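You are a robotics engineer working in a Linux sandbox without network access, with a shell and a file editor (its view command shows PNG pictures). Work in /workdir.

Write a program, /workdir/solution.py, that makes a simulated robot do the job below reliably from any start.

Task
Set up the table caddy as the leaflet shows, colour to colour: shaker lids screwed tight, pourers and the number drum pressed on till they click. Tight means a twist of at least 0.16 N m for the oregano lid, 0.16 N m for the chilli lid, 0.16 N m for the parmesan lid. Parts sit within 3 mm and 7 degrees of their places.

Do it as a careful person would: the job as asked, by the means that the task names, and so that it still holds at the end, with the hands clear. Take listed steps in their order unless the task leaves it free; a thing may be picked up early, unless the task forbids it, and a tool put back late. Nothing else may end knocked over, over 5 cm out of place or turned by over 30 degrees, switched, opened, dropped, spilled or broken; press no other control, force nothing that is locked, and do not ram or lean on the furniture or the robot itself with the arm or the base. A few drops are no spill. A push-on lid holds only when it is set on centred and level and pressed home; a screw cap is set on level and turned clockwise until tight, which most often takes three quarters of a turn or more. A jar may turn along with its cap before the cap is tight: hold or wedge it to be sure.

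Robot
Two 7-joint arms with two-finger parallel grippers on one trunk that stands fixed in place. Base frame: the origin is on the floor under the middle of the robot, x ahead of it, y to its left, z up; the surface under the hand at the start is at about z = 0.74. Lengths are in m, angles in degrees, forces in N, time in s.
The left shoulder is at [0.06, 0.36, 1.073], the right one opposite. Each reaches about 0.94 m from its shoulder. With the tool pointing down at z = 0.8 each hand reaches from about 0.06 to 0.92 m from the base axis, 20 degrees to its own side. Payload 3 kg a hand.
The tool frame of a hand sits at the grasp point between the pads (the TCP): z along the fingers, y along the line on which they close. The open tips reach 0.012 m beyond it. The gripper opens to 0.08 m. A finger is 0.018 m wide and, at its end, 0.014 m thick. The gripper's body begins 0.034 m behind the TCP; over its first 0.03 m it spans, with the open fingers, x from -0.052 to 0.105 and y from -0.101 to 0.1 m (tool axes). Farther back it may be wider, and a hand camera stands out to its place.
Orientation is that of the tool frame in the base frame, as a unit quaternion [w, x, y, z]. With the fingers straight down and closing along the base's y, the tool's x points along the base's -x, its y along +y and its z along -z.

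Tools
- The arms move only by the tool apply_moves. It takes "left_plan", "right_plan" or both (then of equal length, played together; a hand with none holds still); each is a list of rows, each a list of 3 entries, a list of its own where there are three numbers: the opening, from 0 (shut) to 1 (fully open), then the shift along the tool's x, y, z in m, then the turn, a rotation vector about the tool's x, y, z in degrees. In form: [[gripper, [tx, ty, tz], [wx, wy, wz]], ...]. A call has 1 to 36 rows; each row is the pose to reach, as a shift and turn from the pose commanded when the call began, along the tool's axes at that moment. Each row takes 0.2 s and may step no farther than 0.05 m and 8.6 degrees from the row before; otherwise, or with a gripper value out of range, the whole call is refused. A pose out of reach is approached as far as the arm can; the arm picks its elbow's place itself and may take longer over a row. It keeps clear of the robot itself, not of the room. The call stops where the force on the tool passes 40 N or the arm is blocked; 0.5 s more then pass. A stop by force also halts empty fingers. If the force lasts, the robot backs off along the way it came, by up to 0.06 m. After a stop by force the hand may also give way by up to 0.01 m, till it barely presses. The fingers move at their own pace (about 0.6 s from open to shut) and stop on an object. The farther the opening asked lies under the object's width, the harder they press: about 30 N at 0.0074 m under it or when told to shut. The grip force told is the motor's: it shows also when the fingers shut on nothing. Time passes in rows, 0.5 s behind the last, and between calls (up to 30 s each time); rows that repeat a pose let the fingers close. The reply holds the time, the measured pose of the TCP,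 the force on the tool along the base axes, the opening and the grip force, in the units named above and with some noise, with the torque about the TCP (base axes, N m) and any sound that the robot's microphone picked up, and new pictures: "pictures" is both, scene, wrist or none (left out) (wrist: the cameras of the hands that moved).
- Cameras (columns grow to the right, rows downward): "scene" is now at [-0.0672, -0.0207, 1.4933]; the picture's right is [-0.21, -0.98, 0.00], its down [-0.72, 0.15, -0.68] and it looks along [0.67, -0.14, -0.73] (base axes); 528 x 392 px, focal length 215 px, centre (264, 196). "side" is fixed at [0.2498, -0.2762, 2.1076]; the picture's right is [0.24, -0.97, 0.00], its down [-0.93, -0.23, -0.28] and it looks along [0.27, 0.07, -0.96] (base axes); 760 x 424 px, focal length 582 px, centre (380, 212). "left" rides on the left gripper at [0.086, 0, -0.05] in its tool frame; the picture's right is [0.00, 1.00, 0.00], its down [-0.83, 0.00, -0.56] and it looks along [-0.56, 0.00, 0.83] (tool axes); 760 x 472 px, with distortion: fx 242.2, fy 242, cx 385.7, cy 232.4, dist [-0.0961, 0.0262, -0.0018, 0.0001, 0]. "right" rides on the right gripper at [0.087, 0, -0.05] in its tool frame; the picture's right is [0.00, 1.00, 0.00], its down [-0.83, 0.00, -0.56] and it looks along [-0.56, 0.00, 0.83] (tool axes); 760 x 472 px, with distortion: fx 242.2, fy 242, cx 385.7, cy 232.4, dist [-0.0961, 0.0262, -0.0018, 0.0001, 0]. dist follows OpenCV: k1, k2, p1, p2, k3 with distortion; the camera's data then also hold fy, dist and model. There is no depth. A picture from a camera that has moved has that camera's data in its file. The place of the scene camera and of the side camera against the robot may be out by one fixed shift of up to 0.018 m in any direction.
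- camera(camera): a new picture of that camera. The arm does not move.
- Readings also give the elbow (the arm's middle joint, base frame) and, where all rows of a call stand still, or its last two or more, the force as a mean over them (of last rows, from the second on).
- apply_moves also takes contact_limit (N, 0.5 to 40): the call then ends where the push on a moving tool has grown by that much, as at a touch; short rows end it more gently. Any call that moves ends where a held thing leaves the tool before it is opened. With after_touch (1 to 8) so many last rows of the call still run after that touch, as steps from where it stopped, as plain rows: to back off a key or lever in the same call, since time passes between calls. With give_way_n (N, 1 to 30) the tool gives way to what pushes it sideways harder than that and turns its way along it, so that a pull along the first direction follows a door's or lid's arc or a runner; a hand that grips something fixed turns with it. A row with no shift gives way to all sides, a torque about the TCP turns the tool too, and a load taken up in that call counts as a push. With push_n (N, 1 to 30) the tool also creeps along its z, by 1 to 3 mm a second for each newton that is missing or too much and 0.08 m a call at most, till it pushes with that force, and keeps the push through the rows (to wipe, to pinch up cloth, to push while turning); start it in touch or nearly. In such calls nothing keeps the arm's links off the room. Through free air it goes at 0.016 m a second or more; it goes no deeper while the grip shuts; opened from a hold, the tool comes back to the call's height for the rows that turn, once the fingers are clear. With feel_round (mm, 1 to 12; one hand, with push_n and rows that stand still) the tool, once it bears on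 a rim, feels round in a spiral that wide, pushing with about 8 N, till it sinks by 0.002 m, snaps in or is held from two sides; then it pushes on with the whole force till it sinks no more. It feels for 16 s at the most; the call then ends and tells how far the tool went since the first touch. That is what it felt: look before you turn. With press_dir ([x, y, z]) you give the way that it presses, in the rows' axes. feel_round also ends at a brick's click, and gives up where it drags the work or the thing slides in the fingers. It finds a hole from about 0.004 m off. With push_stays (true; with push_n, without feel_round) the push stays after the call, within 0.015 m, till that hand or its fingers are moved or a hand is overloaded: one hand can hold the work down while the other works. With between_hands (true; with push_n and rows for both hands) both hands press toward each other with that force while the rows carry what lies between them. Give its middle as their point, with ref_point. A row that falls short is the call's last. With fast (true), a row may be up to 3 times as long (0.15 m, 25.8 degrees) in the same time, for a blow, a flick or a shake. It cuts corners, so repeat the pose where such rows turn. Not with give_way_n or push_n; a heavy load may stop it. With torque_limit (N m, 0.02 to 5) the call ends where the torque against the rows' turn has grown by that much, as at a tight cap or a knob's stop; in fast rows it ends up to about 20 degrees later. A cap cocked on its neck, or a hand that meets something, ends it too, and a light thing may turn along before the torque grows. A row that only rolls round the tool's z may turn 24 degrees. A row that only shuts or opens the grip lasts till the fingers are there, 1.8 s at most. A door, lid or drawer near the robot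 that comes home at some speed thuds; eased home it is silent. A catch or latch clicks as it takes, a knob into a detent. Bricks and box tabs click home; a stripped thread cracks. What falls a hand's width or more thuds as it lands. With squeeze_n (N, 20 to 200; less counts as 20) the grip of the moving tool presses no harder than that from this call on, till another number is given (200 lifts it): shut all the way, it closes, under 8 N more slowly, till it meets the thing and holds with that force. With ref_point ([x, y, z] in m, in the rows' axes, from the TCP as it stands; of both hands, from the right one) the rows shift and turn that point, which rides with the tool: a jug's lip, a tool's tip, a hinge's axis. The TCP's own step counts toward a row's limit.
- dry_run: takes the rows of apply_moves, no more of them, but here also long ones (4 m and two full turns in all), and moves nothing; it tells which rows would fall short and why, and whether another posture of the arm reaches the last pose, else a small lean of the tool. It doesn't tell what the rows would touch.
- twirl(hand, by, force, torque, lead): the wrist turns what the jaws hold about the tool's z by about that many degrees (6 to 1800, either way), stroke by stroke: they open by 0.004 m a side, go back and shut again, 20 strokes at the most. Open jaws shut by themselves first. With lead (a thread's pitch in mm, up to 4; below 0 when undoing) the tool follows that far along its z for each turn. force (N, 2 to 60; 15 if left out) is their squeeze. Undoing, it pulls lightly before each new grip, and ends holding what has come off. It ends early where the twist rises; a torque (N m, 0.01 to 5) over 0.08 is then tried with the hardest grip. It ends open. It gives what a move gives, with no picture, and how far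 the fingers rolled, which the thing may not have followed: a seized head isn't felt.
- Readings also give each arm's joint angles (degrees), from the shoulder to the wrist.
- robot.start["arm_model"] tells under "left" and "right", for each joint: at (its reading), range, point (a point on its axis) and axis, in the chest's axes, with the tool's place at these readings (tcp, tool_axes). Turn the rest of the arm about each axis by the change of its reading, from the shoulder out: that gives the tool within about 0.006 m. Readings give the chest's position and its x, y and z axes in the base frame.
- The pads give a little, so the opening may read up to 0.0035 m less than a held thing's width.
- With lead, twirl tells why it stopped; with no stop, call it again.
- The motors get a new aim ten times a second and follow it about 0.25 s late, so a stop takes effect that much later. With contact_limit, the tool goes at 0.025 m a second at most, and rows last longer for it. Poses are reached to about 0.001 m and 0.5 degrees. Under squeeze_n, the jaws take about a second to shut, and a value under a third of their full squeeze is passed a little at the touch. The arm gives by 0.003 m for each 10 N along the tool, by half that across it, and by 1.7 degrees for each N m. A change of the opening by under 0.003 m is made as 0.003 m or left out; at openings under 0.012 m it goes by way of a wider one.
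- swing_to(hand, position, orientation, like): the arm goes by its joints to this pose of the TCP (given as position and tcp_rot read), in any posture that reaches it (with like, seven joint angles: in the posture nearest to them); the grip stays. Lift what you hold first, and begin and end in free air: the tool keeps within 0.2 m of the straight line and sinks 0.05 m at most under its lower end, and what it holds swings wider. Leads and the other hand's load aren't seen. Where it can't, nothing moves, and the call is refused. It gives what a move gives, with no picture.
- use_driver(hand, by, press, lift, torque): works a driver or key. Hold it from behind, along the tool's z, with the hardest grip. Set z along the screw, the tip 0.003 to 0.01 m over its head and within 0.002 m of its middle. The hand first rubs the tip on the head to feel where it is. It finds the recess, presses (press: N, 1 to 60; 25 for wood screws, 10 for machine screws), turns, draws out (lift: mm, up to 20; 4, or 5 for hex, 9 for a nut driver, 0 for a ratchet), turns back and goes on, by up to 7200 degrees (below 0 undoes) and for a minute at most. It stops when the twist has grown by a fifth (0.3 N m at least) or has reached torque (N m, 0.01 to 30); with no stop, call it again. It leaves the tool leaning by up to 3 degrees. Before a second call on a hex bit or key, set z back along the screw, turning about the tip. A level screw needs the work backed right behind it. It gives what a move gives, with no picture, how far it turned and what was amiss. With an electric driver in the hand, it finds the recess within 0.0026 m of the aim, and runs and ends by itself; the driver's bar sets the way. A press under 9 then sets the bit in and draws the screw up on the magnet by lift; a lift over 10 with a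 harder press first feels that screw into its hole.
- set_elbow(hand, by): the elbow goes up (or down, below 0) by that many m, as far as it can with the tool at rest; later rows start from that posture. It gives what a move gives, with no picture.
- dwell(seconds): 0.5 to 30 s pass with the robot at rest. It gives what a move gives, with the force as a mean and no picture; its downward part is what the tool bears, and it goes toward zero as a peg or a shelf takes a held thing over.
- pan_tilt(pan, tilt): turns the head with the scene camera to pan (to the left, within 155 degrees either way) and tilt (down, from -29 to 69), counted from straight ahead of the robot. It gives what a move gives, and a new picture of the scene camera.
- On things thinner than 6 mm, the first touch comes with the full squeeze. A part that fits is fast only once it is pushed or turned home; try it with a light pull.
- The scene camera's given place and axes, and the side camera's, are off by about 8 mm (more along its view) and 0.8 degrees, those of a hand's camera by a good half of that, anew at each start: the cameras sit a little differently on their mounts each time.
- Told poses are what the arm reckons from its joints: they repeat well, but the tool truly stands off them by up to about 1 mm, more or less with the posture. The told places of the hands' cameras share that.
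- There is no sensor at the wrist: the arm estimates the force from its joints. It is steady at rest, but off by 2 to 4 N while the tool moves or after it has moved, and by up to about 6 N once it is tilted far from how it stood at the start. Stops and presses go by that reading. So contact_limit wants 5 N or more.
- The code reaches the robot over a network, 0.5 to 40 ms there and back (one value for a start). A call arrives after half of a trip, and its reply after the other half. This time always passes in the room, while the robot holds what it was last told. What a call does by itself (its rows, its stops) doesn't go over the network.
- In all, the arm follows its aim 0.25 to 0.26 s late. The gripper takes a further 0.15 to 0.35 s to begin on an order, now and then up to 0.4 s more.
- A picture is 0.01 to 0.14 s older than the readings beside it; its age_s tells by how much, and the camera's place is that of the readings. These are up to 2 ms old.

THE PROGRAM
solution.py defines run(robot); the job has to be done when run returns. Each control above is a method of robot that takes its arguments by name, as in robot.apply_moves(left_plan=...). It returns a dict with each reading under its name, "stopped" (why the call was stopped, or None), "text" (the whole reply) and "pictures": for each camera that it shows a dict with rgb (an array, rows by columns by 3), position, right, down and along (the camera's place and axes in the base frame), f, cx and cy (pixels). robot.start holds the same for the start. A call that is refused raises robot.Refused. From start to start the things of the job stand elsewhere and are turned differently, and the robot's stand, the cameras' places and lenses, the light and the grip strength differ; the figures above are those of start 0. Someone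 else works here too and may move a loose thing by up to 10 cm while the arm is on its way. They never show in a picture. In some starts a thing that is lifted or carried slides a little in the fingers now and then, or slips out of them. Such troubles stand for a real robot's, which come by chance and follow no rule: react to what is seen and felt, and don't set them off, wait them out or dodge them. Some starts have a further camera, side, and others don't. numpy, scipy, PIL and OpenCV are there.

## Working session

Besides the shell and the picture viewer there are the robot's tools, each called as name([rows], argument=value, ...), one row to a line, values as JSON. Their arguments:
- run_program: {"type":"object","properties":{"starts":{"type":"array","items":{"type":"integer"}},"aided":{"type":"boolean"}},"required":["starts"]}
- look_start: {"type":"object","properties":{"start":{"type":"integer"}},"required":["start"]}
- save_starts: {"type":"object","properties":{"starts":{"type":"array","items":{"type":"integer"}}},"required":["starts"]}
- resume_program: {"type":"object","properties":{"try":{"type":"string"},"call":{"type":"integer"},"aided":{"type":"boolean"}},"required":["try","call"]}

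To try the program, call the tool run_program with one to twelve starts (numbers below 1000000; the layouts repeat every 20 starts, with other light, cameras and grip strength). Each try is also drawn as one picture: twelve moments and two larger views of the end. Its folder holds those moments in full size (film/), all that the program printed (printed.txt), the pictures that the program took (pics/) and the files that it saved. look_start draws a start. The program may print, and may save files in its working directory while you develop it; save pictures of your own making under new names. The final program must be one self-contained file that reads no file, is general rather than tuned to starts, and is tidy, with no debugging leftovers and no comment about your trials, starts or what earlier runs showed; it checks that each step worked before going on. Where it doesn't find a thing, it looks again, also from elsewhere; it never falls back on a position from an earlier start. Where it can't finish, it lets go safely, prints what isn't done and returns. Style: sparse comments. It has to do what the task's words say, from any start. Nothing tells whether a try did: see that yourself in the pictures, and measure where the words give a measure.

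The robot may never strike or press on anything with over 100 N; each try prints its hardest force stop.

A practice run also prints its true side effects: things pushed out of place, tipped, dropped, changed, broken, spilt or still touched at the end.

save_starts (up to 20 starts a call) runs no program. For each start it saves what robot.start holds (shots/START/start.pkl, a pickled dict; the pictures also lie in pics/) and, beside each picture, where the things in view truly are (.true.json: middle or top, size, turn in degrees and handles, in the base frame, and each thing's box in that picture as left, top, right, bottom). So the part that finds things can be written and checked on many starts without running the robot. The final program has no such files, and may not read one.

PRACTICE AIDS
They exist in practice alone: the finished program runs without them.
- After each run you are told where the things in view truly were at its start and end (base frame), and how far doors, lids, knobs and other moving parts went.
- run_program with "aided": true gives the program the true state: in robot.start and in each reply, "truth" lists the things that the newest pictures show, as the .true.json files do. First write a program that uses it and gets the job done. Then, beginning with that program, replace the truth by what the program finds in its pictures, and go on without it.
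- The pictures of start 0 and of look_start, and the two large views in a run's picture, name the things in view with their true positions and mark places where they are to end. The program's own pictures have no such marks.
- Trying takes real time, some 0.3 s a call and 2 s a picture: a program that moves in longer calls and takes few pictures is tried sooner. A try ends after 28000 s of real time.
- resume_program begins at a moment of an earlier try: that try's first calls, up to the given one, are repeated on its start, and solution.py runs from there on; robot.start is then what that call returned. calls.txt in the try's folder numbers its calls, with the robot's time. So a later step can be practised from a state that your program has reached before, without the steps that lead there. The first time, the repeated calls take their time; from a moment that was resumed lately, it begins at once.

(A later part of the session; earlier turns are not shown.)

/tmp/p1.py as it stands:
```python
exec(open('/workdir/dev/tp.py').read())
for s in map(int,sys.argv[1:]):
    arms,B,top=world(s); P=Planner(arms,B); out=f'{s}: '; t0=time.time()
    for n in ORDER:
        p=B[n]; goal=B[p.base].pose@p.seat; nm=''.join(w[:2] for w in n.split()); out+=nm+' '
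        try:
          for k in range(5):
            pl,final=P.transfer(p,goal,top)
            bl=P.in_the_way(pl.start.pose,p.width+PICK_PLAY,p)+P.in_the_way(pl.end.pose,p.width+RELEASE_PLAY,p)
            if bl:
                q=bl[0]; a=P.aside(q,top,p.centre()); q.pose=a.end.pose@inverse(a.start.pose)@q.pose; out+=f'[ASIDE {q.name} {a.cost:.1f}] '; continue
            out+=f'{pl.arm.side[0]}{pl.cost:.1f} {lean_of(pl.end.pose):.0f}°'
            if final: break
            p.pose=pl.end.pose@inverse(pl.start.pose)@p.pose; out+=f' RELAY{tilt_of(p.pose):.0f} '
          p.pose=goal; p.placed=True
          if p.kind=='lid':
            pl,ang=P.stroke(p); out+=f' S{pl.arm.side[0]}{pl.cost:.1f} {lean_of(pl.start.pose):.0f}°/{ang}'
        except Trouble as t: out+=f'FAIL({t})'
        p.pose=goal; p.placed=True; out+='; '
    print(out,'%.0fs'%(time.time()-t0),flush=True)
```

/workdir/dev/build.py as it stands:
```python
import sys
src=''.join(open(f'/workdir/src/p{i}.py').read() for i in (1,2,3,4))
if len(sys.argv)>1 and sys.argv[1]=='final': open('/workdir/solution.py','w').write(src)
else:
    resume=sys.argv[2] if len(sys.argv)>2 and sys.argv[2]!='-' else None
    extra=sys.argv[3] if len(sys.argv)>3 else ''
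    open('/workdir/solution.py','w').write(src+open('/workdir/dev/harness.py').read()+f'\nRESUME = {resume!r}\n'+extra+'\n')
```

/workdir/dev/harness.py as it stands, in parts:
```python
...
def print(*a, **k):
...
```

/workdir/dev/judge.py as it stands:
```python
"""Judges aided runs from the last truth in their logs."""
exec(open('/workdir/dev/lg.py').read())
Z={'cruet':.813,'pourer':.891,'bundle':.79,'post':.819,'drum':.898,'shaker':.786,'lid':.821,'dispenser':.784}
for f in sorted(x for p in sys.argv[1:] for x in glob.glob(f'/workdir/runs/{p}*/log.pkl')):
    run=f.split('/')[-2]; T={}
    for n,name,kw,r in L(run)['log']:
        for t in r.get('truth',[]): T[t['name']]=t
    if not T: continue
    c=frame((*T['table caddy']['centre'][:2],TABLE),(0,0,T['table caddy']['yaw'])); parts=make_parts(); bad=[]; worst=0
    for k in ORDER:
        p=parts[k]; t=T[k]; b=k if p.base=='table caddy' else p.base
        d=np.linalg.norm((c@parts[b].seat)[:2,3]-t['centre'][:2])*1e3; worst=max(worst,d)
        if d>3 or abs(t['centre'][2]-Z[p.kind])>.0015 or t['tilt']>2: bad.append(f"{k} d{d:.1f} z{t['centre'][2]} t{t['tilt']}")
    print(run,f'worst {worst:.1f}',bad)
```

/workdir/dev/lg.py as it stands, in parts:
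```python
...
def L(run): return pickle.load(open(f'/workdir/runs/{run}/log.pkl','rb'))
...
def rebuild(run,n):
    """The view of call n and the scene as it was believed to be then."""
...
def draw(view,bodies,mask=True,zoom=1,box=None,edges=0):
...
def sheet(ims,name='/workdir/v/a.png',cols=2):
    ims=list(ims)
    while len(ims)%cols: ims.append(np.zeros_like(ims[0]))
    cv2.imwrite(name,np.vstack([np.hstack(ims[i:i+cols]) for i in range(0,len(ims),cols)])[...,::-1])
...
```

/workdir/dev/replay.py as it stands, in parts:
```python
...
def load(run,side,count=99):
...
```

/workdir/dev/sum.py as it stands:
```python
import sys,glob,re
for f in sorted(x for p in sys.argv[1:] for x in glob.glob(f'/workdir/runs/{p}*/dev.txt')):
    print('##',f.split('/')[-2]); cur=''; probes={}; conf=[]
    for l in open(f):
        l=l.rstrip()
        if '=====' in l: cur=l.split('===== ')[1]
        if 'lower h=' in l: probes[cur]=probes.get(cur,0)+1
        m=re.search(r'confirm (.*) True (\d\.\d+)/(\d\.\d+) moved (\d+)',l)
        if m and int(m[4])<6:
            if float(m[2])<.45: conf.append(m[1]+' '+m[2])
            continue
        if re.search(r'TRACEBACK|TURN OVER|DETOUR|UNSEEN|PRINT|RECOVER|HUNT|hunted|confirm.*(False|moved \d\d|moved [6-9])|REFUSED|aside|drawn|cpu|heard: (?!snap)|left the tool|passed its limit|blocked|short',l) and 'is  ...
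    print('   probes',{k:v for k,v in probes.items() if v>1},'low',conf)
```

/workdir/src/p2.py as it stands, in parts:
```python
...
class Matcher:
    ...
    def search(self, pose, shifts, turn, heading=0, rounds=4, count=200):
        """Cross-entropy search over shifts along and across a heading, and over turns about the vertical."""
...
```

```bash
cd /workdir && python3 dev/build.py final; python3 dev/sum.py 034 | grep -v "cpu\|REFUSED" | cut -c1-150; python3 dev/judge.py 034; python3 dev/x_twist2.py 034
```

```text
## 034_start134
   probes {} low ['oregano shaker 0.43']
## 034_start135
   [136 182s]    > apply_moves stopped in row 5 (right hand): the force on the tool passed its limit at 40 N (the readings are from after the stop); t
   [136 182s] PRINT napkin bundle: the right arm was held up: stopped in row 5 (right hand): the force on the tool passed its limit at 40 N (the readi
   [136 182s] RECOVER
   [138 186s]    > swing_to heard: thud | stopped (right hand): the held thing left the tool; the commanded pose is now the measured one
   [139 187s] DETOUR False
   [139 187s] PRINT napkin bundle: no clear route
   [139 187s] RECOVER
   [139 187s] DETOUR False
   [139 187s] PRINT napkin bundle: no clear route
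   [139 187s] RECOVER
   [139 187s] DETOUR False
   [139 187s] PRINT napkin bundle: no clear route
   [139 187s] RECOVER
   [139 187s] DETOUR False
   [139 187s] PRINT napkin bundle: no clear route
   [139 187s] RECOVER
   [139 187s] DETOUR False
   [139 187s] PRINT napkin bundle: no clear route
   [139 187s] RECOVER
   [139 187s] DETOUR False
   [139 187s] PRINT napkin bundle: no clear route
   [139 187s] RECOVER
   [139 187s] DETOUR False
   [139 187s] PRINT napkin bundle: no clear route
   [139 187s] RECOVER
   [139 187s] DETOUR False
   [139 187s] PRINT napkin bundle: no clear route
   [139 187s] RECOVER
   [139 187s] DETOUR False
   [139 187s] PRINT napkin bundle: no clear route
   [139 187s] RECOVER
   [139 187s] DETOUR False
   [139 187s] PRINT napkin bundle: no clear route
   [139 187s] RECOVER
   [139 187s] DETOUR False
   [139 187s] PRINT napkin bundle: no clear route
   [139 187s] RECOVER
   [139 187s] DETOUR False
   [139 187s] PRINT napkin bundle: no clear route
   [139 187s] RECOVER
   [139 187s] DETOUR False
   [139 187s] PRINT napkin bundle: no clear route
   [139 187s] PRINT napkin bundle: things keep turning up elsewhere
   [139 187s] DETOUR False
   [139 187s] PRINT number post: no clear route
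   [139 187s] RECOVER
   [139 187s] DETOUR False
   [139 187s] PRINT number post: no clear route
   [139 187s] RECOVER
   [139 187s] DETOUR False
   [139 187s] PRINT number post: no clear route
   [139 187s] RECOVER
   [139 187s] DETOUR False
   [139 187s] PRINT number post: no clear route
   [139 187s] RECOVER
   [139 187s] DETOUR False
   [139 187s] PRINT number post: no clear route
   [139 187s] RECOVER
   [139 187s] DETOUR False
   [139 187s] PRINT number post: no clear route
   [139 187s] RECOVER
   [139 187s] DETOUR False
   [139 187s] PRINT number post: no clear route
   [139 187s] RECOVER
   [139 187s] DETOUR False
   [139 187s] PRINT number post: no clear route
   [139 187s] RECOVER
   [139 187s] DETOUR False
   [139 187s] PRINT number post: no clear route
   [139 187s] RECOVER
   [139 187s] DETOUR False
   [139 187s] PRINT number post: no clear route
   [139 187s] RECOVER
   [139 187s] DETOUR False
   [139 187s] PRINT number post: no clear route
   [139 187s] RECOVER
   [139 187s] DETOUR False
   [139 187s] PRINT number post: no clear route
   [139 187s] RECOVER
   [139 187s] DETOUR False
   [139 187s] PRINT number post: no clear route
   [139 187s] RECOVER
   [139 187s] DETOUR False
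   [139 187s] PRINT number post: no clear route
   [139 187s] PRINT number post: things keep turning up elsewhere
   [139 187s] DETOUR False
   [139 187s] PRINT chilli shaker: no clear route
   [139 187s] RECOVER
   [139 187s] DETOUR False
   [139 187s] PRINT chilli shaker: no clear route
   [139 187s] RECOVER
   [139 187s] DETOUR False
   [139 187s] PRINT chilli shaker: no clear route
   [139 187s] RECOVER
   [139 187s] DETOUR False
   [139 187s] PRINT chilli shaker: no clear route
   [139 187s] RECOVER
   [139 187s] DETOUR False
   [139 187s] PRINT chilli shaker: no clear route
   [139 187s] RECOVER
   [139 187s] DETOUR False
   [139 187s] PRINT chilli shaker: no clear route
   [139 187s] RECOVER
   [139 187s] DETOUR False
   [139 187s] PRINT chilli shaker: no clear route
   [139 187s] RECOVER
   [139 187s] DETOUR False
   [139 187s] PRINT chilli shaker: no clear route
   [139 187s] RECOVER
   [139 187s] DETOUR False
   [139 187s] PRINT chilli shaker: no clear route
   [139 187s] RECOVER
   [139 187s] DETOUR False
   [139 187s] PRINT chilli shaker: no clear route
   [139 187s] RECOVER
   [139 187s] DETOUR False
   [139 187s] PRINT chilli shaker: no clear route
   [139 187s] RECOVER
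   [139 187s] DETOUR False
   [139 187s] PRINT chilli shaker: no clear route
   [139 187s] RECOVER
   [139 187s] DETOUR False
   [139 187s] PRINT chilli shaker: no clear route
   [139 187s] RECOVER
   [139 187s] DETOUR False
   [139 187s] PRINT chilli shaker: no clear route
   [139 187s] PRINT chilli shaker: things keep turning up elsewhere
   [139 187s] DETOUR False
   [139 187s] PRINT parmesan shaker: no clear route
   [139 187s] RECOVER
   [139 187s] DETOUR False
   [139 187s] PRINT parmesan shaker: no clear route
   [139 187s] RECOVER
   [139 187s] DETOUR False
   [139 187s] PRINT parmesan shaker: no clear route
   [139 187s] RECOVER
   [139 187s] DETOUR False
   [139 187s] PRINT parmesan shaker: no clear route
   [139 187s] RECOVER
   [139 187s] DETOUR False
   [139 187s] PRINT parmesan shaker: no clear route
   [139 187s] RECOVER
   [139 187s] DETOUR False
   [139 187s] PRINT parmesan shaker: no clear route
   [139 187s] RECOVER
   [139 187s] DETOUR False
   [139 187s] PRINT parmesan shaker: no clear route
   [139 187s] RECOVER
   [139 187s] DETOUR False
   [139 187s] PRINT parmesan shaker: no clear route
   [139 187s] RECOVER
   [139 187s] DETOUR False
   [139 187s] PRINT parmesan shaker: no clear route
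   [139 187s] RECOVER
   [139 187s] DETOUR False
   [139 187s] PRINT parmesan shaker: no clear route
   [139 187s] RECOVER
   [139 187s] DETOUR False
   [139 187s] PRINT parmesan shaker: no clear route
   [139 187s] RECOVER
   [139 187s] DETOUR False
   [139 187s] PRINT parmesan shaker: no clear route
   [139 187s] RECOVER
   [139 187s] DETOUR False
   [139 187s] PRINT parmesan shaker: no clear route
   [139 187s] RECOVER
   [139 187s] DETOUR False
   [139 187s] PRINT parmesan shaker: no clear route
   [139 187s] PRINT parmesan shaker: things keep turning up elsewhere
   [139 187s] DETOUR False
   [139 187s] PRINT oregano shaker: no clear route
   [139 187s] RECOVER
   [139 187s] DETOUR False
   [139 187s] PRINT oregano shaker: no clear route
   [139 187s] RECOVER
   [139 187s] DETOUR False
   [139 187s] PRINT oregano shaker: no clear route
   [139 187s] RECOVER
   [139 187s] DETOUR False
   [139 187s] PRINT oregano shaker: no clear route
   [139 187s] RECOVER
   [139 187s] DETOUR False
   [139 187s] PRINT oregano shaker: no clear route
   [139 187s] RECOVER
   [139 187s] DETOUR False
   [139 187s] PRINT oregano shaker: no clear route
   [139 187s] RECOVER
   [139 187s] DETOUR False
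   [139 187s] PRINT oregano shaker: no clear route
   [139 187s] RECOVER
   [139 187s] DETOUR False
   [139 187s] PRINT oregano shaker: no clear route
   [139 187s] RECOVER
   [139 187s] DETOUR False
   [139 187s] PRINT oregano shaker: no clear route
   [139 187s] RECOVER
   [139 187s] DETOUR False
   [139 187s] PRINT oregano shaker: no clear route
   [139 187s] RECOVER
   [139 187s] DETOUR False
   [139 187s] PRINT oregano shaker: no clear route
   [139 187s] RECOVER
   [139 187s] DETOUR False
   [139 187s] PRINT oregano shaker: no clear route
   [139 187s] RECOVER
   [139 187s] DETOUR False
   [139 187s] PRINT oregano shaker: no clear route
   [139 187s] RECOVER
   [139 187s] DETOUR False
   [139 187s] PRINT oregano shaker: no clear route
   [139 187s] PRINT oregano shaker: things keep turning up elsewhere
   [139 187s] DETOUR False
   [139 187s] PRINT toothpick dispenser: no clear route
   [139 187s] RECOVER
   [139 187s] DETOUR False
   [139 187s] PRINT toothpick dispenser: no clear route
   [139 187s] RECOVER
   [139 187s] DETOUR False
   [139 187s] PRINT toothpick dispenser: no clear route
   [139 187s] RECOVER
   [139 187s] DETOUR False
   [139 187s] PRINT toothpick dispenser: no clear route
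   [139 187s] RECOVER
   [139 187s] DETOUR False
   [139 187s] PRINT toothpick dispenser: no clear route
   [139 187s] RECOVER
   [139 187s] DETOUR False
   [139 187s] PRINT toothpick dispenser: no clear route
   [139 187s] RECOVER
   [139 187s] DETOUR False
   [139 187s] PRINT toothpick dispenser: no clear route
   [139 187s] RECOVER
   [139 187s] DETOUR False
   [139 187s] PRINT toothpick dispenser: no clear route
   [139 187s] RECOVER
   [139 187s] DETOUR False
   [139 187s] PRINT toothpick dispenser: no clear route
   [139 187s] RECOVER
   [139 187s] DETOUR False
   [139 187s] PRINT toothpick dispenser: no clear route
   [139 187s] RECOVER
   [139 187s] DETOUR False
   [139 187s] PRINT toothpick dispenser: no clear route
   [139 187s] RECOVER
   [139 187s] DETOUR False
   [139 187s] PRINT toothpick dispenser: no clear route
   [139 187s] RECOVER
   [139 187s] DETOUR False
   [139 187s] PRINT toothpick dispenser: no clear route
   [139 187s] RECOVER
   [139 187s] DETOUR False
   [139 187s] PRINT toothpick dispenser: no clear route
   [139 187s] PRINT toothpick dispenser: things keep turning up elsewhere
   [139 187s] DETOUR False
   [139 187s] PRINT table caddy: no clear route
   [139 187s] RECOVER
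   [139 187s] DETOUR False
   [139 187s] PRINT table caddy: no clear route
   [139 187s] RECOVER
   [139 187s] DETOUR False
   [139 187s] PRINT table caddy: no clear route
   [139 187s] RECOVER
   [139 187s] DETOUR False
   [139 187s] PRINT table caddy: no clear route
   [139 187s] RECOVER
   [139 187s] DETOUR False
   [139 187s] PRINT table caddy: no clear route
   [139 187s] RECOVER
   [139 187s] DETOUR False
   [139 187s] PRINT table caddy: no clear route
   [139 187s] RECOVER
   [139 187s] DETOUR False
   [139 187s] PRINT table caddy: no clear route
   [139 187s] RECOVER
   [139 187s] DETOUR False
   [139 187s] PRINT table caddy: no clear route
   [139 187s] RECOVER
   [139 187s] DETOUR False
   [139 187s] PRINT table caddy: no clear route
   [139 187s] RECOVER
   [139 187s] DETOUR False
   [139 187s] PRINT table caddy: no clear route
   [139 187s] RECOVER
   [139 187s] DETOUR False
   [139 187s] PRINT table caddy: no clear route
   [139 187s] RECOVER
   [139 187s] DETOUR False
   [139 187s] PRINT table caddy: no clear route
   [139 187s] RECOVER
   [139 187s] DETOUR False
   [139 187s] PRINT table caddy: no clear route
   [139 187s] RECOVER
   [139 187s] DETOUR False
   [139 187s] PRINT table caddy: no clear route
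   [139 187s] PRINT table caddy: things keep turning up elsewhere
   [139 187s] PRINT napkin bundle: no way to take it to its place
   [139 187s] RECOVER
   [139 187s] DETOUR False
   [139 187s] PRINT napkin bundle: no clear route
   [139 187s] RECOVER
   [139 187s] DETOUR False
   [139 187s] PRINT napkin bundle: no clear route
   [139 187s] RECOVER
   [139 187s] DETOUR False
   [139 187s] PRINT napkin bundle: no clear route
   [139 187s] RECOVER
   [139 187s] DETOUR False
   [139 187s] PRINT napkin bundle: no clear route
   [139 187s] RECOVER
   [139 187s] DETOUR False
   [139 187s] PRINT napkin bundle: no clear route
   [139 187s] RECOVER
   [139 187s] DETOUR False
   [139 187s] PRINT napkin bundle: no clear route
   [139 187s] RECOVER
   [139 187s] DETOUR False
   [139 187s] PRINT napkin bundle: no clear route
   [139 187s] RECOVER
   [139 187s] DETOUR False
   [139 187s] PRINT napkin bundle: no clear route
   [139 187s] RECOVER
   [139 187s] DETOUR False
   [139 187s] PRINT napkin bundle: no clear route
   [139 187s] RECOVER
   [139 187s] DETOUR False
   [139 187s] PRINT napkin bundle: no clear route
   [139 187s] RECOVER
   [139 187s] DETOUR False
   [139 187s] PRINT napkin bundle: no clear route
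   [139 187s] RECOVER
   [139 187s] DETOUR False
   [139 187s] PRINT napkin bundle: no clear route
   [139 187s] RECOVER
   [139 187s] DETOUR False
   [139 187s] PRINT napkin bundle: no clear route
   [139 187s] PRINT napkin bundle: things keep turning up elsewhere
   [139 187s] DETOUR False
   [139 187s] PRINT number post: no clear route
   [139 187s] RECOVER
   [139 187s] DETOUR False
   [139 187s] PRINT number post: no clear route
   [139 187s] RECOVER
   [139 187s] DETOUR False
   [139 187s] PRINT number post: no clear route
   [139 187s] RECOVER
   [139 187s] DETOUR False
   [139 187s] PRINT number post: no clear route
   [139 187s] RECOVER
   [139 187s] DETOUR False
   [139 187s] PRINT number post: no clear route
   [139 187s] RECOVER
   [139 187s] DETOUR False
   [139 187s] PRINT number post: no clear route
   [139 187s] RECOVER
   [139 187s] DETOUR False
   [139 187s] PRINT number post: no clear route
   [139 187s] RECOVER
   [139 187s] DETOUR False
   [139 187s] PRINT number post: no clear route
   [139 187s] RECOVER
   [139 187s] DETOUR False
   [139 187s] PRINT number post: no clear route
   [139 187s] RECOVER
   [139 187s] DETOUR False
   [139 187s] PRINT number post: no clear route
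   [139 187s] RECOVER
   [139 187s] DETOUR False
   [139 187s] PRINT number post: no clear route
   [139 187s] RECOVER
   [139 187s] DETOUR False
   [139 187s] PRINT number post: no clear route
   [139 187s] RECOVER
   [139 187s] DETOUR False
   [139 187s] PRINT number post: no clear route
   [139 187s] RECOVER
   [139 187s] DETOUR False
   [139 187s] PRINT number post: no clear route
   [139 187s] PRINT number post: things keep turning up elsewhere
   [139 187s] DETOUR False
   [139 187s] PRINT chilli shaker: no clear route
   [139 187s] RECOVER
   [139 187s] DETOUR False
   [139 187s] PRINT chilli shaker: no clear route
   [139 187s] RECOVER
   [139 187s] DETOUR False
   [139 187s] PRINT chilli shaker: no clear route
   [139 187s] RECOVER
   [139 187s] DETOUR False
   [139 187s] PRINT chilli shaker: no clear route
   [139 187s] RECOVER
   [139 187s] DETOUR False
   [139 187s] PRINT chilli shaker: no clear route
   [139 187s] RECOVER
   [139 187s] DETOUR False
   [139 187s] PRINT chilli shaker: no clear route
   [139 187s] RECOVER
   [139 187s] DETOUR False
   [139 187s] PRINT chilli shaker: no clear route
   [139 187s] RECOVER
   [139 187s] DETOUR False
   [139 187s] PRINT chilli shaker: no clear route
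   [139 187s] RECOVER
   [139 187s] DETOUR False
   [139 187s] PRINT chilli shaker: no clear route
   [139 187s] RECOVER
   [139 187s] DETOUR False
   [139 187s] PRINT chilli shaker: no clear route
   [139 187s] RECOVER
   [139 187s] DETOUR False
   [139 187s] PRINT chilli shaker: no clear route
   [139 187s] RECOVER
   [139 187s] DETOUR False
   [139 187s] PRINT chilli shaker: no clear route
   [139 187s] RECOVER
   [139 187s] DETOUR False
   [139 187s] PRINT chilli shaker: no clear route
   [139 187s] RECOVER
   [139 187s] DETOUR False
   [139 187s] PRINT chilli shaker: no clear route
   [139 187s] PRINT chilli shaker: things keep turning up elsewhere
   [139 187s] DETOUR False
   [139 187s] PRINT parmesan shaker: no clear route
   [139 187s] RECOVER
   [139 187s] DETOUR False
   [139 187s] PRINT parmesan shaker: no clear route
   [139 187s] RECOVER
   [139 187s] DETOUR False
   [139 187s] PRINT parmesan shaker: no clear route
   [139 187s] RECOVER
   [139 187s] DETOUR False
   [139 187s] PRINT parmesan shaker: no clear route
   [139 187s] RECOVER
   [139 187s] DETOUR False
   [139 187s] PRINT parmesan shaker: no clear route
   [139 187s] RECOVER
   [139 187s] DETOUR False
   [139 187s] PRINT parmesan shaker: no clear route
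   [139 187s] RECOVER
   [139 187s] DETOUR False
   [139 187s] PRINT parmesan shaker: no clear route
   [139 187s] RECOVER
   [139 187s] DETOUR False
   [139 187s] PRINT parmesan shaker: no clear route
   [139 187s] RECOVER
   [139 187s] DETOUR False
   [139 187s] PRINT parmesan shaker: no clear route
   [139 187s] RECOVER
   [139 187s] DETOUR False
   [139 187s] PRINT parmesan shaker: no clear route
   [139 187s] RECOVER
   [139 187s] DETOUR False
   [139 187s] PRINT parmesan shaker: no clear route
   [139 187s] RECOVER
   [139 187s] DETOUR False
   [139 187s] PRINT parmesan shaker: no clear route
   [139 187s] RECOVER
   [139 187s] DETOUR False
   [139 187s] PRINT parmesan shaker: no clear route
   [139 187s] RECOVER
   [139 187s] DETOUR False
   [139 187s] PRINT parmesan shaker: no clear route
   [139 187s] PRINT parmesan shaker: things keep turning up elsewhere
   [139 187s] DETOUR False
   [139 187s] PRINT oregano shaker: no clear route
   [139 187s] RECOVER
   [139 187s] DETOUR False
   [139 187s] PRINT oregano shaker: no clear route
   [139 187s] RECOVER
   [139 187s] DETOUR False
   [139 187s] PRINT oregano shaker: no clear route
   [139 187s] RECOVER
   [139 187s] DETOUR False
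   [139 187s] PRINT oregano shaker: no clear route
   [139 187s] RECOVER
   [139 187s] DETOUR False
   [139 187s] PRINT oregano shaker: no clear route
   [139 187s] RECOVER
   [139 187s] DETOUR False
   [139 187s] PRINT oregano shaker: no clear route
   [139 187s] RECOVER
   [139 187s] DETOUR False
   [139 187s] PRINT oregano shaker: no clear route
   [139 187s] RECOVER
   [139 187s] DETOUR False
   [139 187s] PRINT oregano shaker: no clear route
   [139 187s] RECOVER
   [139 187s] DETOUR False
   [139 187s] PRINT oregano shaker: no clear route
   [139 187s] RECOVER
   [139 187s] DETOUR False
   [139 187s] PRINT oregano shaker: no clear route
   [139 187s] RECOVER
   [139 187s] DETOUR False
   [139 187s] PRINT oregano shaker: no clear route
   [139 187s] RECOVER
   [139 187s] DETOUR False
   [139 187s] PRINT oregano shaker: no clear route
   [139 187s] RECOVER
   [139 187s] DETOUR False
   [139 187s] PRINT oregano shaker: no clear route
   [139 187s] RECOVER
   [139 187s] DETOUR False
   [139 187s] PRINT oregano shaker: no clear route
   [139 187s] PRINT oregano shaker: things keep turning up elsewhere
   [139 187s] DETOUR False
   [139 187s] PRINT toothpick dispenser: no clear route
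   [139 187s] RECOVER
   [139 187s] DETOUR False
   [139 187s] PRINT toothpick dispenser: no clear route
   [139 187s] RECOVER
   [139 187s] DETOUR False
   [139 187s] PRINT toothpick dispenser: no clear route
   [139 187s] RECOVER
   [139 187s] DETOUR False
   [139 187s] PRINT toothpick dispenser: no clear route
   [139 187s] RECOVER
   [139 187s] DETOUR False
   [139 187s] PRINT toothpick dispenser: no clear route
   [139 187s] RECOVER
   [139 187s] DETOUR False
   [139 187s] PRINT toothpick dispenser: no clear route
   [139 187s] RECOVER
   [139 187s] DETOUR False
   [139 187s] PRINT toothpick dispenser: no clear route
   [139 187s] RECOVER
   [139 187s] DETOUR False
   [139 187s] PRINT toothpick dispenser: no clear route
   [139 187s] RECOVER
   [139 187s] DETOUR False
   [139 187s] PRINT toothpick dispenser: no clear route
   [139 187s] RECOVER
   [139 187s] DETOUR False
   [139 187s] PRINT toothpick dispenser: no clear route
   [139 187s] RECOVER
   [139 187s] DETOUR False
   [139 187s] PRINT toothpick dispenser: no clear route
   [139 187s] RECOVER
   [139 187s] DETOUR False
   [139 187s] PRINT toothpick dispenser: no clear route
   [139 187s] RECOVER
   [139 187s] DETOUR False
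   [139 187s] PRINT toothpick dispenser: no clear route
   [139 187s] RECOVER
   [139 187s] DETOUR False
   [139 187s] PRINT toothpick dispenser: no clear route
   [139 187s] PRINT toothpick dispenser: things keep turning up elsewhere
   [139 187s] DETOUR False
   [139 187s] PRINT table caddy: no clear route
   [139 187s] RECOVER
   [139 187s] DETOUR False
   [139 187s] PRINT table caddy: no clear route
   [139 187s] RECOVER
   [139 187s] DETOUR False
   [139 187s] PRINT table caddy: no clear route
   [139 187s] RECOVER
   [139 187s] DETOUR False
   [139 187s] PRINT table caddy: no clear route
   [139 187s] RECOVER
   [139 187s] DETOUR False
   [139 187s] PRINT table caddy: no clear route
   [139 187s] RECOVER
   [139 187s] DETOUR False
   [139 187s] PRINT table caddy: no clear route
   [139 187s] RECOVER
   [139 187s] DETOUR False
   [139 187s] PRINT table caddy: no clear route
   [139 187s] RECOVER
   [139 187s] DETOUR False
   [139 187s] PRINT table caddy: no clear route
   [139 187s] RECOVER
   [139 187s] DETOUR False
   [139 187s] PRINT table caddy: no clear route
   [139 187s] RECOVER
   [139 187s] DETOUR False
   [139 187s] PRINT table caddy: no clear route
   [139 187s] RECOVER
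   [139 187s] DETOUR False
   [139 187s] PRINT table caddy: no clear route
   [139 187s] RECOVER
   [139 187s] DETOUR False
   [139 187s] PRINT table caddy: no clear route
   [139 187s] RECOVER
   [139 187s] DETOUR False
   [139 187s] PRINT table caddy: no clear route
   [139 187s] RECOVER
   [139 187s] DETOUR False
   [139 187s] PRINT table caddy: no clear route
   [139 187s] PRINT table caddy: things keep turning up elsewhere
   [139 187s] DETOUR False
   [139 187s] PRINT right arm: no clear route
   [139 187s] PRINT Not done: napkin bundle, number post, number drum, chilli shaker, parmesan shaker, oregano shaker, chilli lid, parmesan lid, orega
   probes {} low []
## 034_start136
   [32 47s]  aside oregano lid
   [49 86s]  aside number post
   [81 144s] drawn [-0.4 -1.1 -0. ] tilt 0.0/0 {'name': 'table caddy', 'centre': [0.673, -0.052, 0.753], 'size': [0.27, 0.168, 0.026], 'yaw': 63.0, 't
   [271 386s]    confirm parmesan shaker False 0.21/0.21 moved 0 [0.2 0.6 0. ] tilt 0.0/0
   [271 386s] HUNT parmesan shaker
   [277 396s]  hunted [ 0.8 -0.1  0. ] tilt 0.0/0
   probes {'': 2, 'number post': 2, 'toothpick dispenser': 2} low []
## 034_start137
   [196 271s]    confirm chilli shaker True 0.05/0.43 moved 65 [1.5 2.6 0. ] tilt 0.0/0
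   [199 274s]    confirm chilli shaker True 0.17/0.63 moved 12 [-0.1  0.1  0. ] tilt 0.0/0
   probes {'toothpick dispenser': 3} low []
## 034_start138
   [208 281s]    confirm chilli shaker True 0.05/0.82 moved 53 [-1.8  1.5  0. ] tilt 0.0/0
   probes {'number post': 2, 'toothpick dispenser': 2} low []
## 034_start139
   [81 120s]    confirm oil pourer True 0.05/0.68 moved 82 [ 0.7 -0.3  0.5] tilt 111.0/111
   probes {} low []
## 034_start140
   [99 137s]    confirm vinegar pourer True 0.05/0.70 moved 65 [  1.1 -22.2   0.5] tilt 111.0/111
   [102 139s]    confirm vinegar pourer True 0.44/0.79 moved 16 [0.5 0.3 0.5] tilt 111.0/111
   probes {} low []
## 034_start141
   [80 113s]    confirm oil pourer True 0.05/0.72 moved 94 [-0.2  0.1  0. ] tilt 90.0/90
   [102 139s]  aside napkin bundle
   probes {'vinegar pourer': 2, 'number post': 2} low []
## 034_start142
   probes {'number post': 2, 'toothpick dispenser': 2} low ['number post 0.42']
## 034_start143
   probes {} low ['oregano shaker 0.43']
## 034_start144
   [103 150s]    confirm vinegar pourer True 0.05/0.87 moved 84 [1.4 1.  1. ] tilt 90.0/93
   probes {'vinegar pourer': 2} low []
## 034_start145
   [74 112s]  aside chilli shaker
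   [163 229s]    confirm number post False 0.28/0.30 moved 0 [ 0.7 -0.9  0. ] tilt 90.0/90
   [163 229s] HUNT number post
   [168 237s]  hunted [ 0.6 -0.2  0. ] tilt 90.0/90
   [175 245s]    confirm number post False 0.30/0.30 moved 0 [ 0.5 -0.8  0. ] tilt 90.0/90
   probes {'oil pourer': 2} low ['number drum 0.43']
034_start134 worst 1.6 []
034_start135 worst 424.5 ['vinegar cruet d13.6 z0.817 t14', 'vinegar pourer d32.3 z0.892 t14', 'napkin bundle d424.5 z0.782 t0', 'number post d160.4 z0.75 t90', 'number drum d207.7 z0.76 t0', 'chilli shaker d326.2 z0.778 t0', 'parmesan shaker d395.6 z0.778 t0', 'oregano shaker d295.3 z0.778 t0', 'chilli lid d179.8 z0.748 t0', 'parmesan lid d288.4 z0.748 t0', 'oregano lid d326.0 z0.748 t0', 'toothpick dispenser d190.5 z0.776 t0']
034_start136 worst 1.4 []
034_start137 worst 1.9 []
034_start138 worst 2.1 []
034_start139 worst 1.7 []
034_start140 worst 1.9 []
034_start141 worst 2.3 []
034_start142 worst 1.3 []
034_start143 worst 1.5 []
034_start144 worst 1.3 []
034_start145 worst 1.4 []
33 (array([539, 540, 541]), array([ 5, 22,  6]))
```

```bash
cd /workdir && sed -i "s/print('  ',l\[:200\])/k=l.split('] ',1)[-1]; seen[k]=seen.get(k,0)+1; seen[k]<2 and len(seen)<30 and print('  ',l[:170])/; s/cur=''; probes={}/cur=''; seen={}; probes={}/" dev/sum.py && grep "^\[1[23][0-9] " runs/034_start135/dev.txt | head -22 | cut -c1-190; python3 dev/lg.py 034_start135 129 140 "napkin" "vinegar cruet" | cut -c1-215; cat > /tmp/t.py <<'EOF'
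exec(open('/workdir/dev/lg.py').read().split("if len(sys.argv)>3")[0])
run='034_start135'; ims=[]
for k in L(run)['looks'][-4:]:
    v,sc,k=rebuild(run,k['n']); b=sc.bodies['napkin bundle']; print(k['n'])
    ims.append(draw(v,[b],mask=False))
sheet(ims)
EOF
python3 /tmp/t.py
```

```text
[121 165s] ===== napkin bundle
[121 165s]  pick napkin bundle right cost 5.3 lean -30>-30 head 32>102
[125 170s]    confirm napkin bundle True 0.67/0.67 moved 2 [-0.3  1.7  0.5] tilt 0.0/0
[128 172s]    confirm napkin bundle True 0.76/0.76 moved 0 [-0.5  1.9  0.5] tilt 0.0/0
[131 176s]   closed w=0.0281 [-0.3  0.7 -0.5] tilt 0.0/0
[132 176s]   grasp [-0.1  0.5 -0.5] tilt 0.1/0 seen 0.65/113 [-0.8 -0.2  0.6  0.   0.8 -0. ]
[135 181s]    load 0.01/112 [-0.3 -0.  -0.1  0.  -0.1 -0. ] [-6.2 26.7 32.7] tilt 0.4/39
[135 181s]    load 0.26/117 [3.8 0.  2.9 0.  1.3 0. ] [-6.2 26.7 32.7] tilt 0.4/39
[135 181s]    caddy 0.85/280 moved [-0.   0.8 -0. ] [-0.9  0.3 -0.3] tilt 0.0/0
[136 182s]    > apply_moves stopped in row 5 (right hand): the force on the tool passed its limit at 40 N (the readings are from after the stop); the commanded pose is now the measured one
[136 182s] PRINT napkin bundle: the right arm was held up: stopped in row 5 (right hand): the force on the tool passed its limit at 40 N (the readings are from after the stop); the commanded
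[136 182s] RECOVER
[136 182s]   set down
[138 186s]    > swing_to heard: thud | stopped (right hand): the held thing left the tool; the commanded pose is now the measured one
[139 187s] DETOUR False
[139 187s] PRINT napkin bundle: no clear route
[139 187s] RECOVER
[139 187s] DETOUR False
[139 187s] PRINT napkin bundle: no clear route
[139 187s] RECOVER
[139 187s] DETOUR False
[139 187s] PRINT napkin bundle: no clear route
129 apply_moves right 8 rows last 0.55 [-0.015  0.     0.026] [-0.  0.  0.] {'contact_limit': 12} -> [ 0.692 -0.482  0.814] lean -30 head 32 w 0.0442 F [-1.9, -1.7, 1.4] q [ -4.  50.  -2.  80. -17.  75. -30.] 
        vinegar cruet [0.654, -0.146, 0.813] yaw 92.0 tilt 0
        napkin bundle [0.712, -0.471, 0.782] yaw 32.0 tilt 0
130 apply_moves right 1 rows last 0.00 [-0. -0.  0.] [ 0.  0. -0.] {} -> [ 0.692 -0.482  0.815] lean -30 head 32 w 0.0281 F [-2.1, -1.6, 1.2] q [ -4.  50.  -2.  80. -17.  75. -30.] 
        vinegar cruet [0.654, -0.146, 0.813] yaw 92.0 tilt 0
        napkin bundle [0.712, -0.47, 0.783] yaw 32.0 tilt 0
131 apply_moves right 2 rows last 0.00 [-0. -0.  0.] [ 0.  0. -0.] {} -> [ 0.692 -0.482  0.815] lean -30 head 32 w 0.0281 F [-2.2, -1.6, 1.2] q [ -4.  50.  -2.  80. -17.  75. -30.] 
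        vinegar cruet [0.654, -0.146, 0.813] yaw 92.0 tilt 0
        napkin bundle [0.712, -0.47, 0.783] yaw 32.0 tilt 0
132 camera right 
        vinegar cruet [0.654, -0.146, 0.813] yaw 92.0 tilt 0
        napkin bundle [0.712, -0.47, 0.783] yaw 32.0 tilt 0
133 apply_moves right 5 rows last 0.00 [ 0.1   -0.    -0.173] [ 0.  0. -0.] {} -> [ 0.691 -0.482  1.015] lean -30 head 32 w 0.0283 F [-2.8, 0.3, -1.4] q [ -4.  36.  -2.  74. -16.  95. -36.] 
        vinegar cruet [0.654, -0.146, 0.813] yaw 92.0 tilt 0
        napkin bundle [0.689, -0.483, 0.95] yaw 32.0 tilt 38
134 swing_to right  -> [ 0.645 -0.072  1.015] lean -30 head 102 w 0.0271 F [0.1, -0.2, -0.1] q [ 36.  28.  -3.  89. -28.  77. -59.] 
        vinegar cruet [0.654, -0.146, 0.813] yaw 92.0 tilt 0
        napkin bundle [0.647, -0.076, 0.95] yaw 102.0 tilt 39
135 camera right 
        vinegar cruet [0.654, -0.146, 0.813] yaw 92.0 tilt 0
        napkin bundle [0.647, -0.076, 0.95] yaw 102.0 tilt 39
136 apply_moves right 5 rows last 0.00 [-0.082  0.     0.14 ] [-0.  -0.2  0.1] {} -> [ 0.649 -0.069  0.872] lean -30 head 102 w 0.0276 F [-3.0, -1.9, 6.4] q [ 35.  39.  -3.  93. -30.  63. -52.] stopped in row 5 (rig
        vinegar cruet [0.657, -0.16, 0.817] yaw 91.0 tilt 14
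        napkin bundle [0.648, -0.069, 0.812] yaw 102.0 tilt 37
137 apply_moves right 4 rows last 0.00 [ 0.072 -0.003 -0.124] [0. 0. 0.] {} -> [ 0.649 -0.068  1.014] lean -30 head 102 w 0.0274 F [0.1, 0.8, -0.2] q [ 35.  28.  -2.  88. -28.  76. -58.] 
        vinegar cruet [0.657, -0.16, 0.817] yaw 90.0 tilt 14
        napkin bundle [0.65, -0.069, 0.951] yaw 101.0 tilt 37
138 swing_to right  -> [ 0.703 -0.427  1.014] lean -29 head 42 w 0.0 F [1.3, -1.9, -0.6] q [  2.  35.  -2.  75. -18.  92. -39.] stopped (right hand): the held thing lef
        vinegar cruet [0.657, -0.16, 0.817] yaw 90.0 tilt 14
        napkin bundle [0.68, -0.472, 0.783] yaw 50.0 tilt 0
139 apply_moves right 1 rows last 0.55 [-0.  0.  0.] [-0. -0.  0.] {} -> [ 0.704 -0.42   1.014] lean -29 head 42 w 0.0439 F [-0.5, 0.9, -0.5] q [  2.  35.  -2.  76. -18.  92. -39.] 
        vinegar cruet [0.657, -0.16, 0.817] yaw 90.0 tilt 14
        napkin bundle [0.68, -0.472, 0.782] yaw 50.0 tilt 0
125
128
132
135
```

View /workdir/v/a.png

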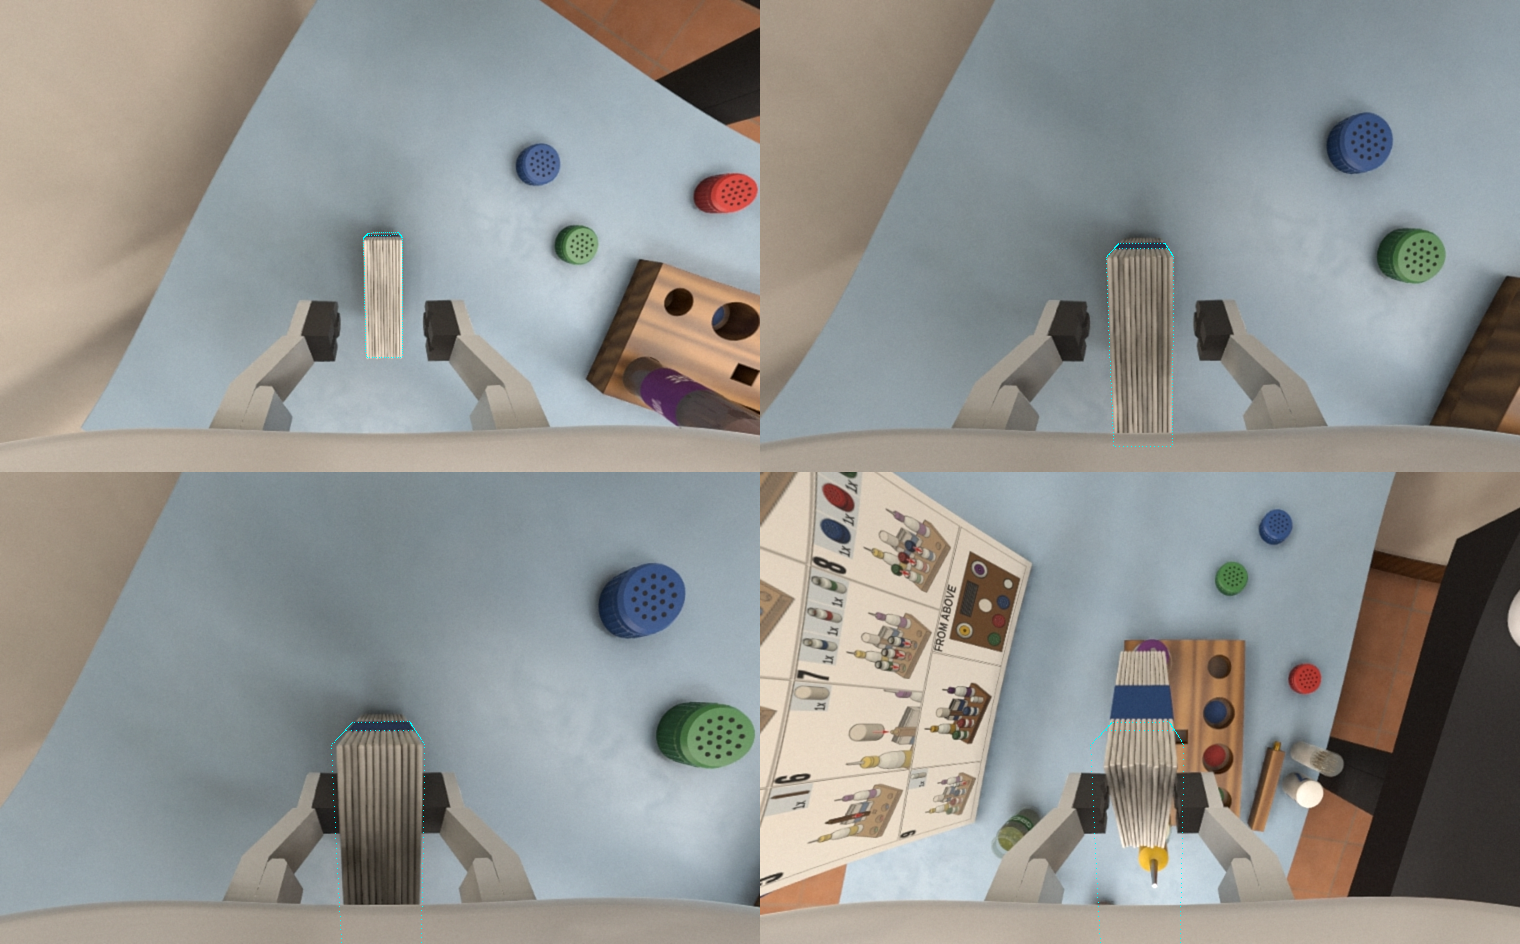

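```bash
cd /workdir && cat > dev/x_load.py <<'EOF'
import glob,re,collections,numpy as np,pickle
rows=[]
for f in sorted(glob.glob('/workdir/runs/0[23]*/dev.txt')):
    run=f.split('/')[-2]
    if run[:3]<'026': continue
    cur=None; seen=None; by={}
    for l in open(f):
        m=re.search(r'  pick (.*) (left|right) cost',l)
        if m: cur=m[1]
        m=re.search(r'seen (\d\.\d+)/(\d+)',l)
        if m: seen=(float(m[1]),int(m[2]))
        m=re.match(r'\[(\d+) .*load (\d\.\d+)/(\d+) \[.*\] \[(.*)\] tilt ([\d.]+)/(\d+)',l)
        if m:
            e=np.linalg.norm(np.array(m[4].split(),float))
            k=int(m[1]); old=by.get(k)
            if not old or float(m[2])>old[3]: by[k]=(run,k,cur,float(m[2]),seen[0],e,abs(float(m[5])-float(m[6])))
    rows+=by.values()
pickle.dump(rows,open('/tmp/load.pkl','wb'))
kinds=collections.defaultdict(list)
for r in rows: kinds[r[2].split()[-1]].append(r)
for k,v in kinds.items():
    ok=[r for r in v if r[5]<5 and (r[6]<6 or r[6]>170)]
    print(k,len(ok),'seen',np.percentile([r[4] for r in ok],[0,5,50]).round(2),'ratio',np.percentile([r[3]/max(r[4],.01) for r in ok],[0,1,5,25,50]).round(2))
for r in rows:
    if not(r[5]<5 and (r[6]<6 or r[6]>170)): print(r[0],r[1],r[2],r[3],r[4],round(r[5],1),round(r[6]))
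EOF
python3 dev/x_load.py | cut -c1-140 | head -50; grep -n "class Body" -A75 src/p1.py | grep -n "def \|\"\"\""
```

```text
cruet 244 seen [0.69 0.7  0.81] ratio [0.73 0.77 0.84 0.95 0.98]
pourer 251 seen [0.07 0.32 0.88] ratio [0.   0.   0.23 0.7  0.87]
bundle 123 seen [0.3  0.5  0.66] ratio [0.73 0.75 0.84 0.92 0.96]
post 176 seen [0.01 0.37 0.91] ratio [0.16 0.22 0.55 0.68 0.77]
drum 141 seen [0.   0.27 0.52] ratio [0.11 0.32 0.39 0.67 0.96]
shaker 360 seen [0.32 0.58 0.84] ratio [0.75 0.81 0.88 0.94 0.99]
lid 534 seen [0.   0.4  0.58] ratio [0.44 0.59 0.73 0.89 1.04]
dispenser 122 seen [0.47 0.63 0.76] ratio [0.36 0.38 0.61 0.77 0.93]
026_start56 733 parmesan lid 0.79 0.59 390.0 0
026_start56 735 parmesan lid 0.76 0.59 347.9 0
026_start56 835 oregano lid 0.33 0.67 390.5 0
026_start56 837 oregano lid 0.5 0.67 350.1 0
026_start56 841 oregano lid 0.43 0.67 349.6 0
026_start56 927 toothpick dispenser 0.0 0.0 525.1 0
026_start56 946 toothpick dispenser 0.64 0.73 359.2 0
026_start56 948 toothpick dispenser 0.76 0.73 345.8 0
033_start126 199 chilli shaker 0.14 0.81 14.7 0
033_start128 263 oregano shaker 0.46 0.53 5.3 1
033_start129 274 oregano shaker 0.04 0.63 11.7 2
034_start135 135 napkin bundle 0.26 0.65 42.7 39
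2:178-    """A thing on the table. Its frame sits in the middle of its base, with z along its axis.
5:181-    """
7:183-    def __init__(self, name, solids, turns=0, tilts=(0,)):
18:194-    def loose(self):
21:197-    def stance(self, tilt):
22:198-        """The pose at rest on the table, centred on the origin, with the axis tilted toward x."""
26:202-    def tipped(self, tilt):
27:203-        """The pose that it would rest in at another tilt, on the same spot."""
31:207-    def centre(self):
34:210-    def gap(self, points):
38:214-    def marks(self):
42:218-    def surround(self, pose):
43:219-        """Marks of the bare table just round the body."""
56:232-    def outline(self, eye):
64:240-    def __init__(self, parts):
69:245-    def empty(self):
72:248-    def marks(self):
```

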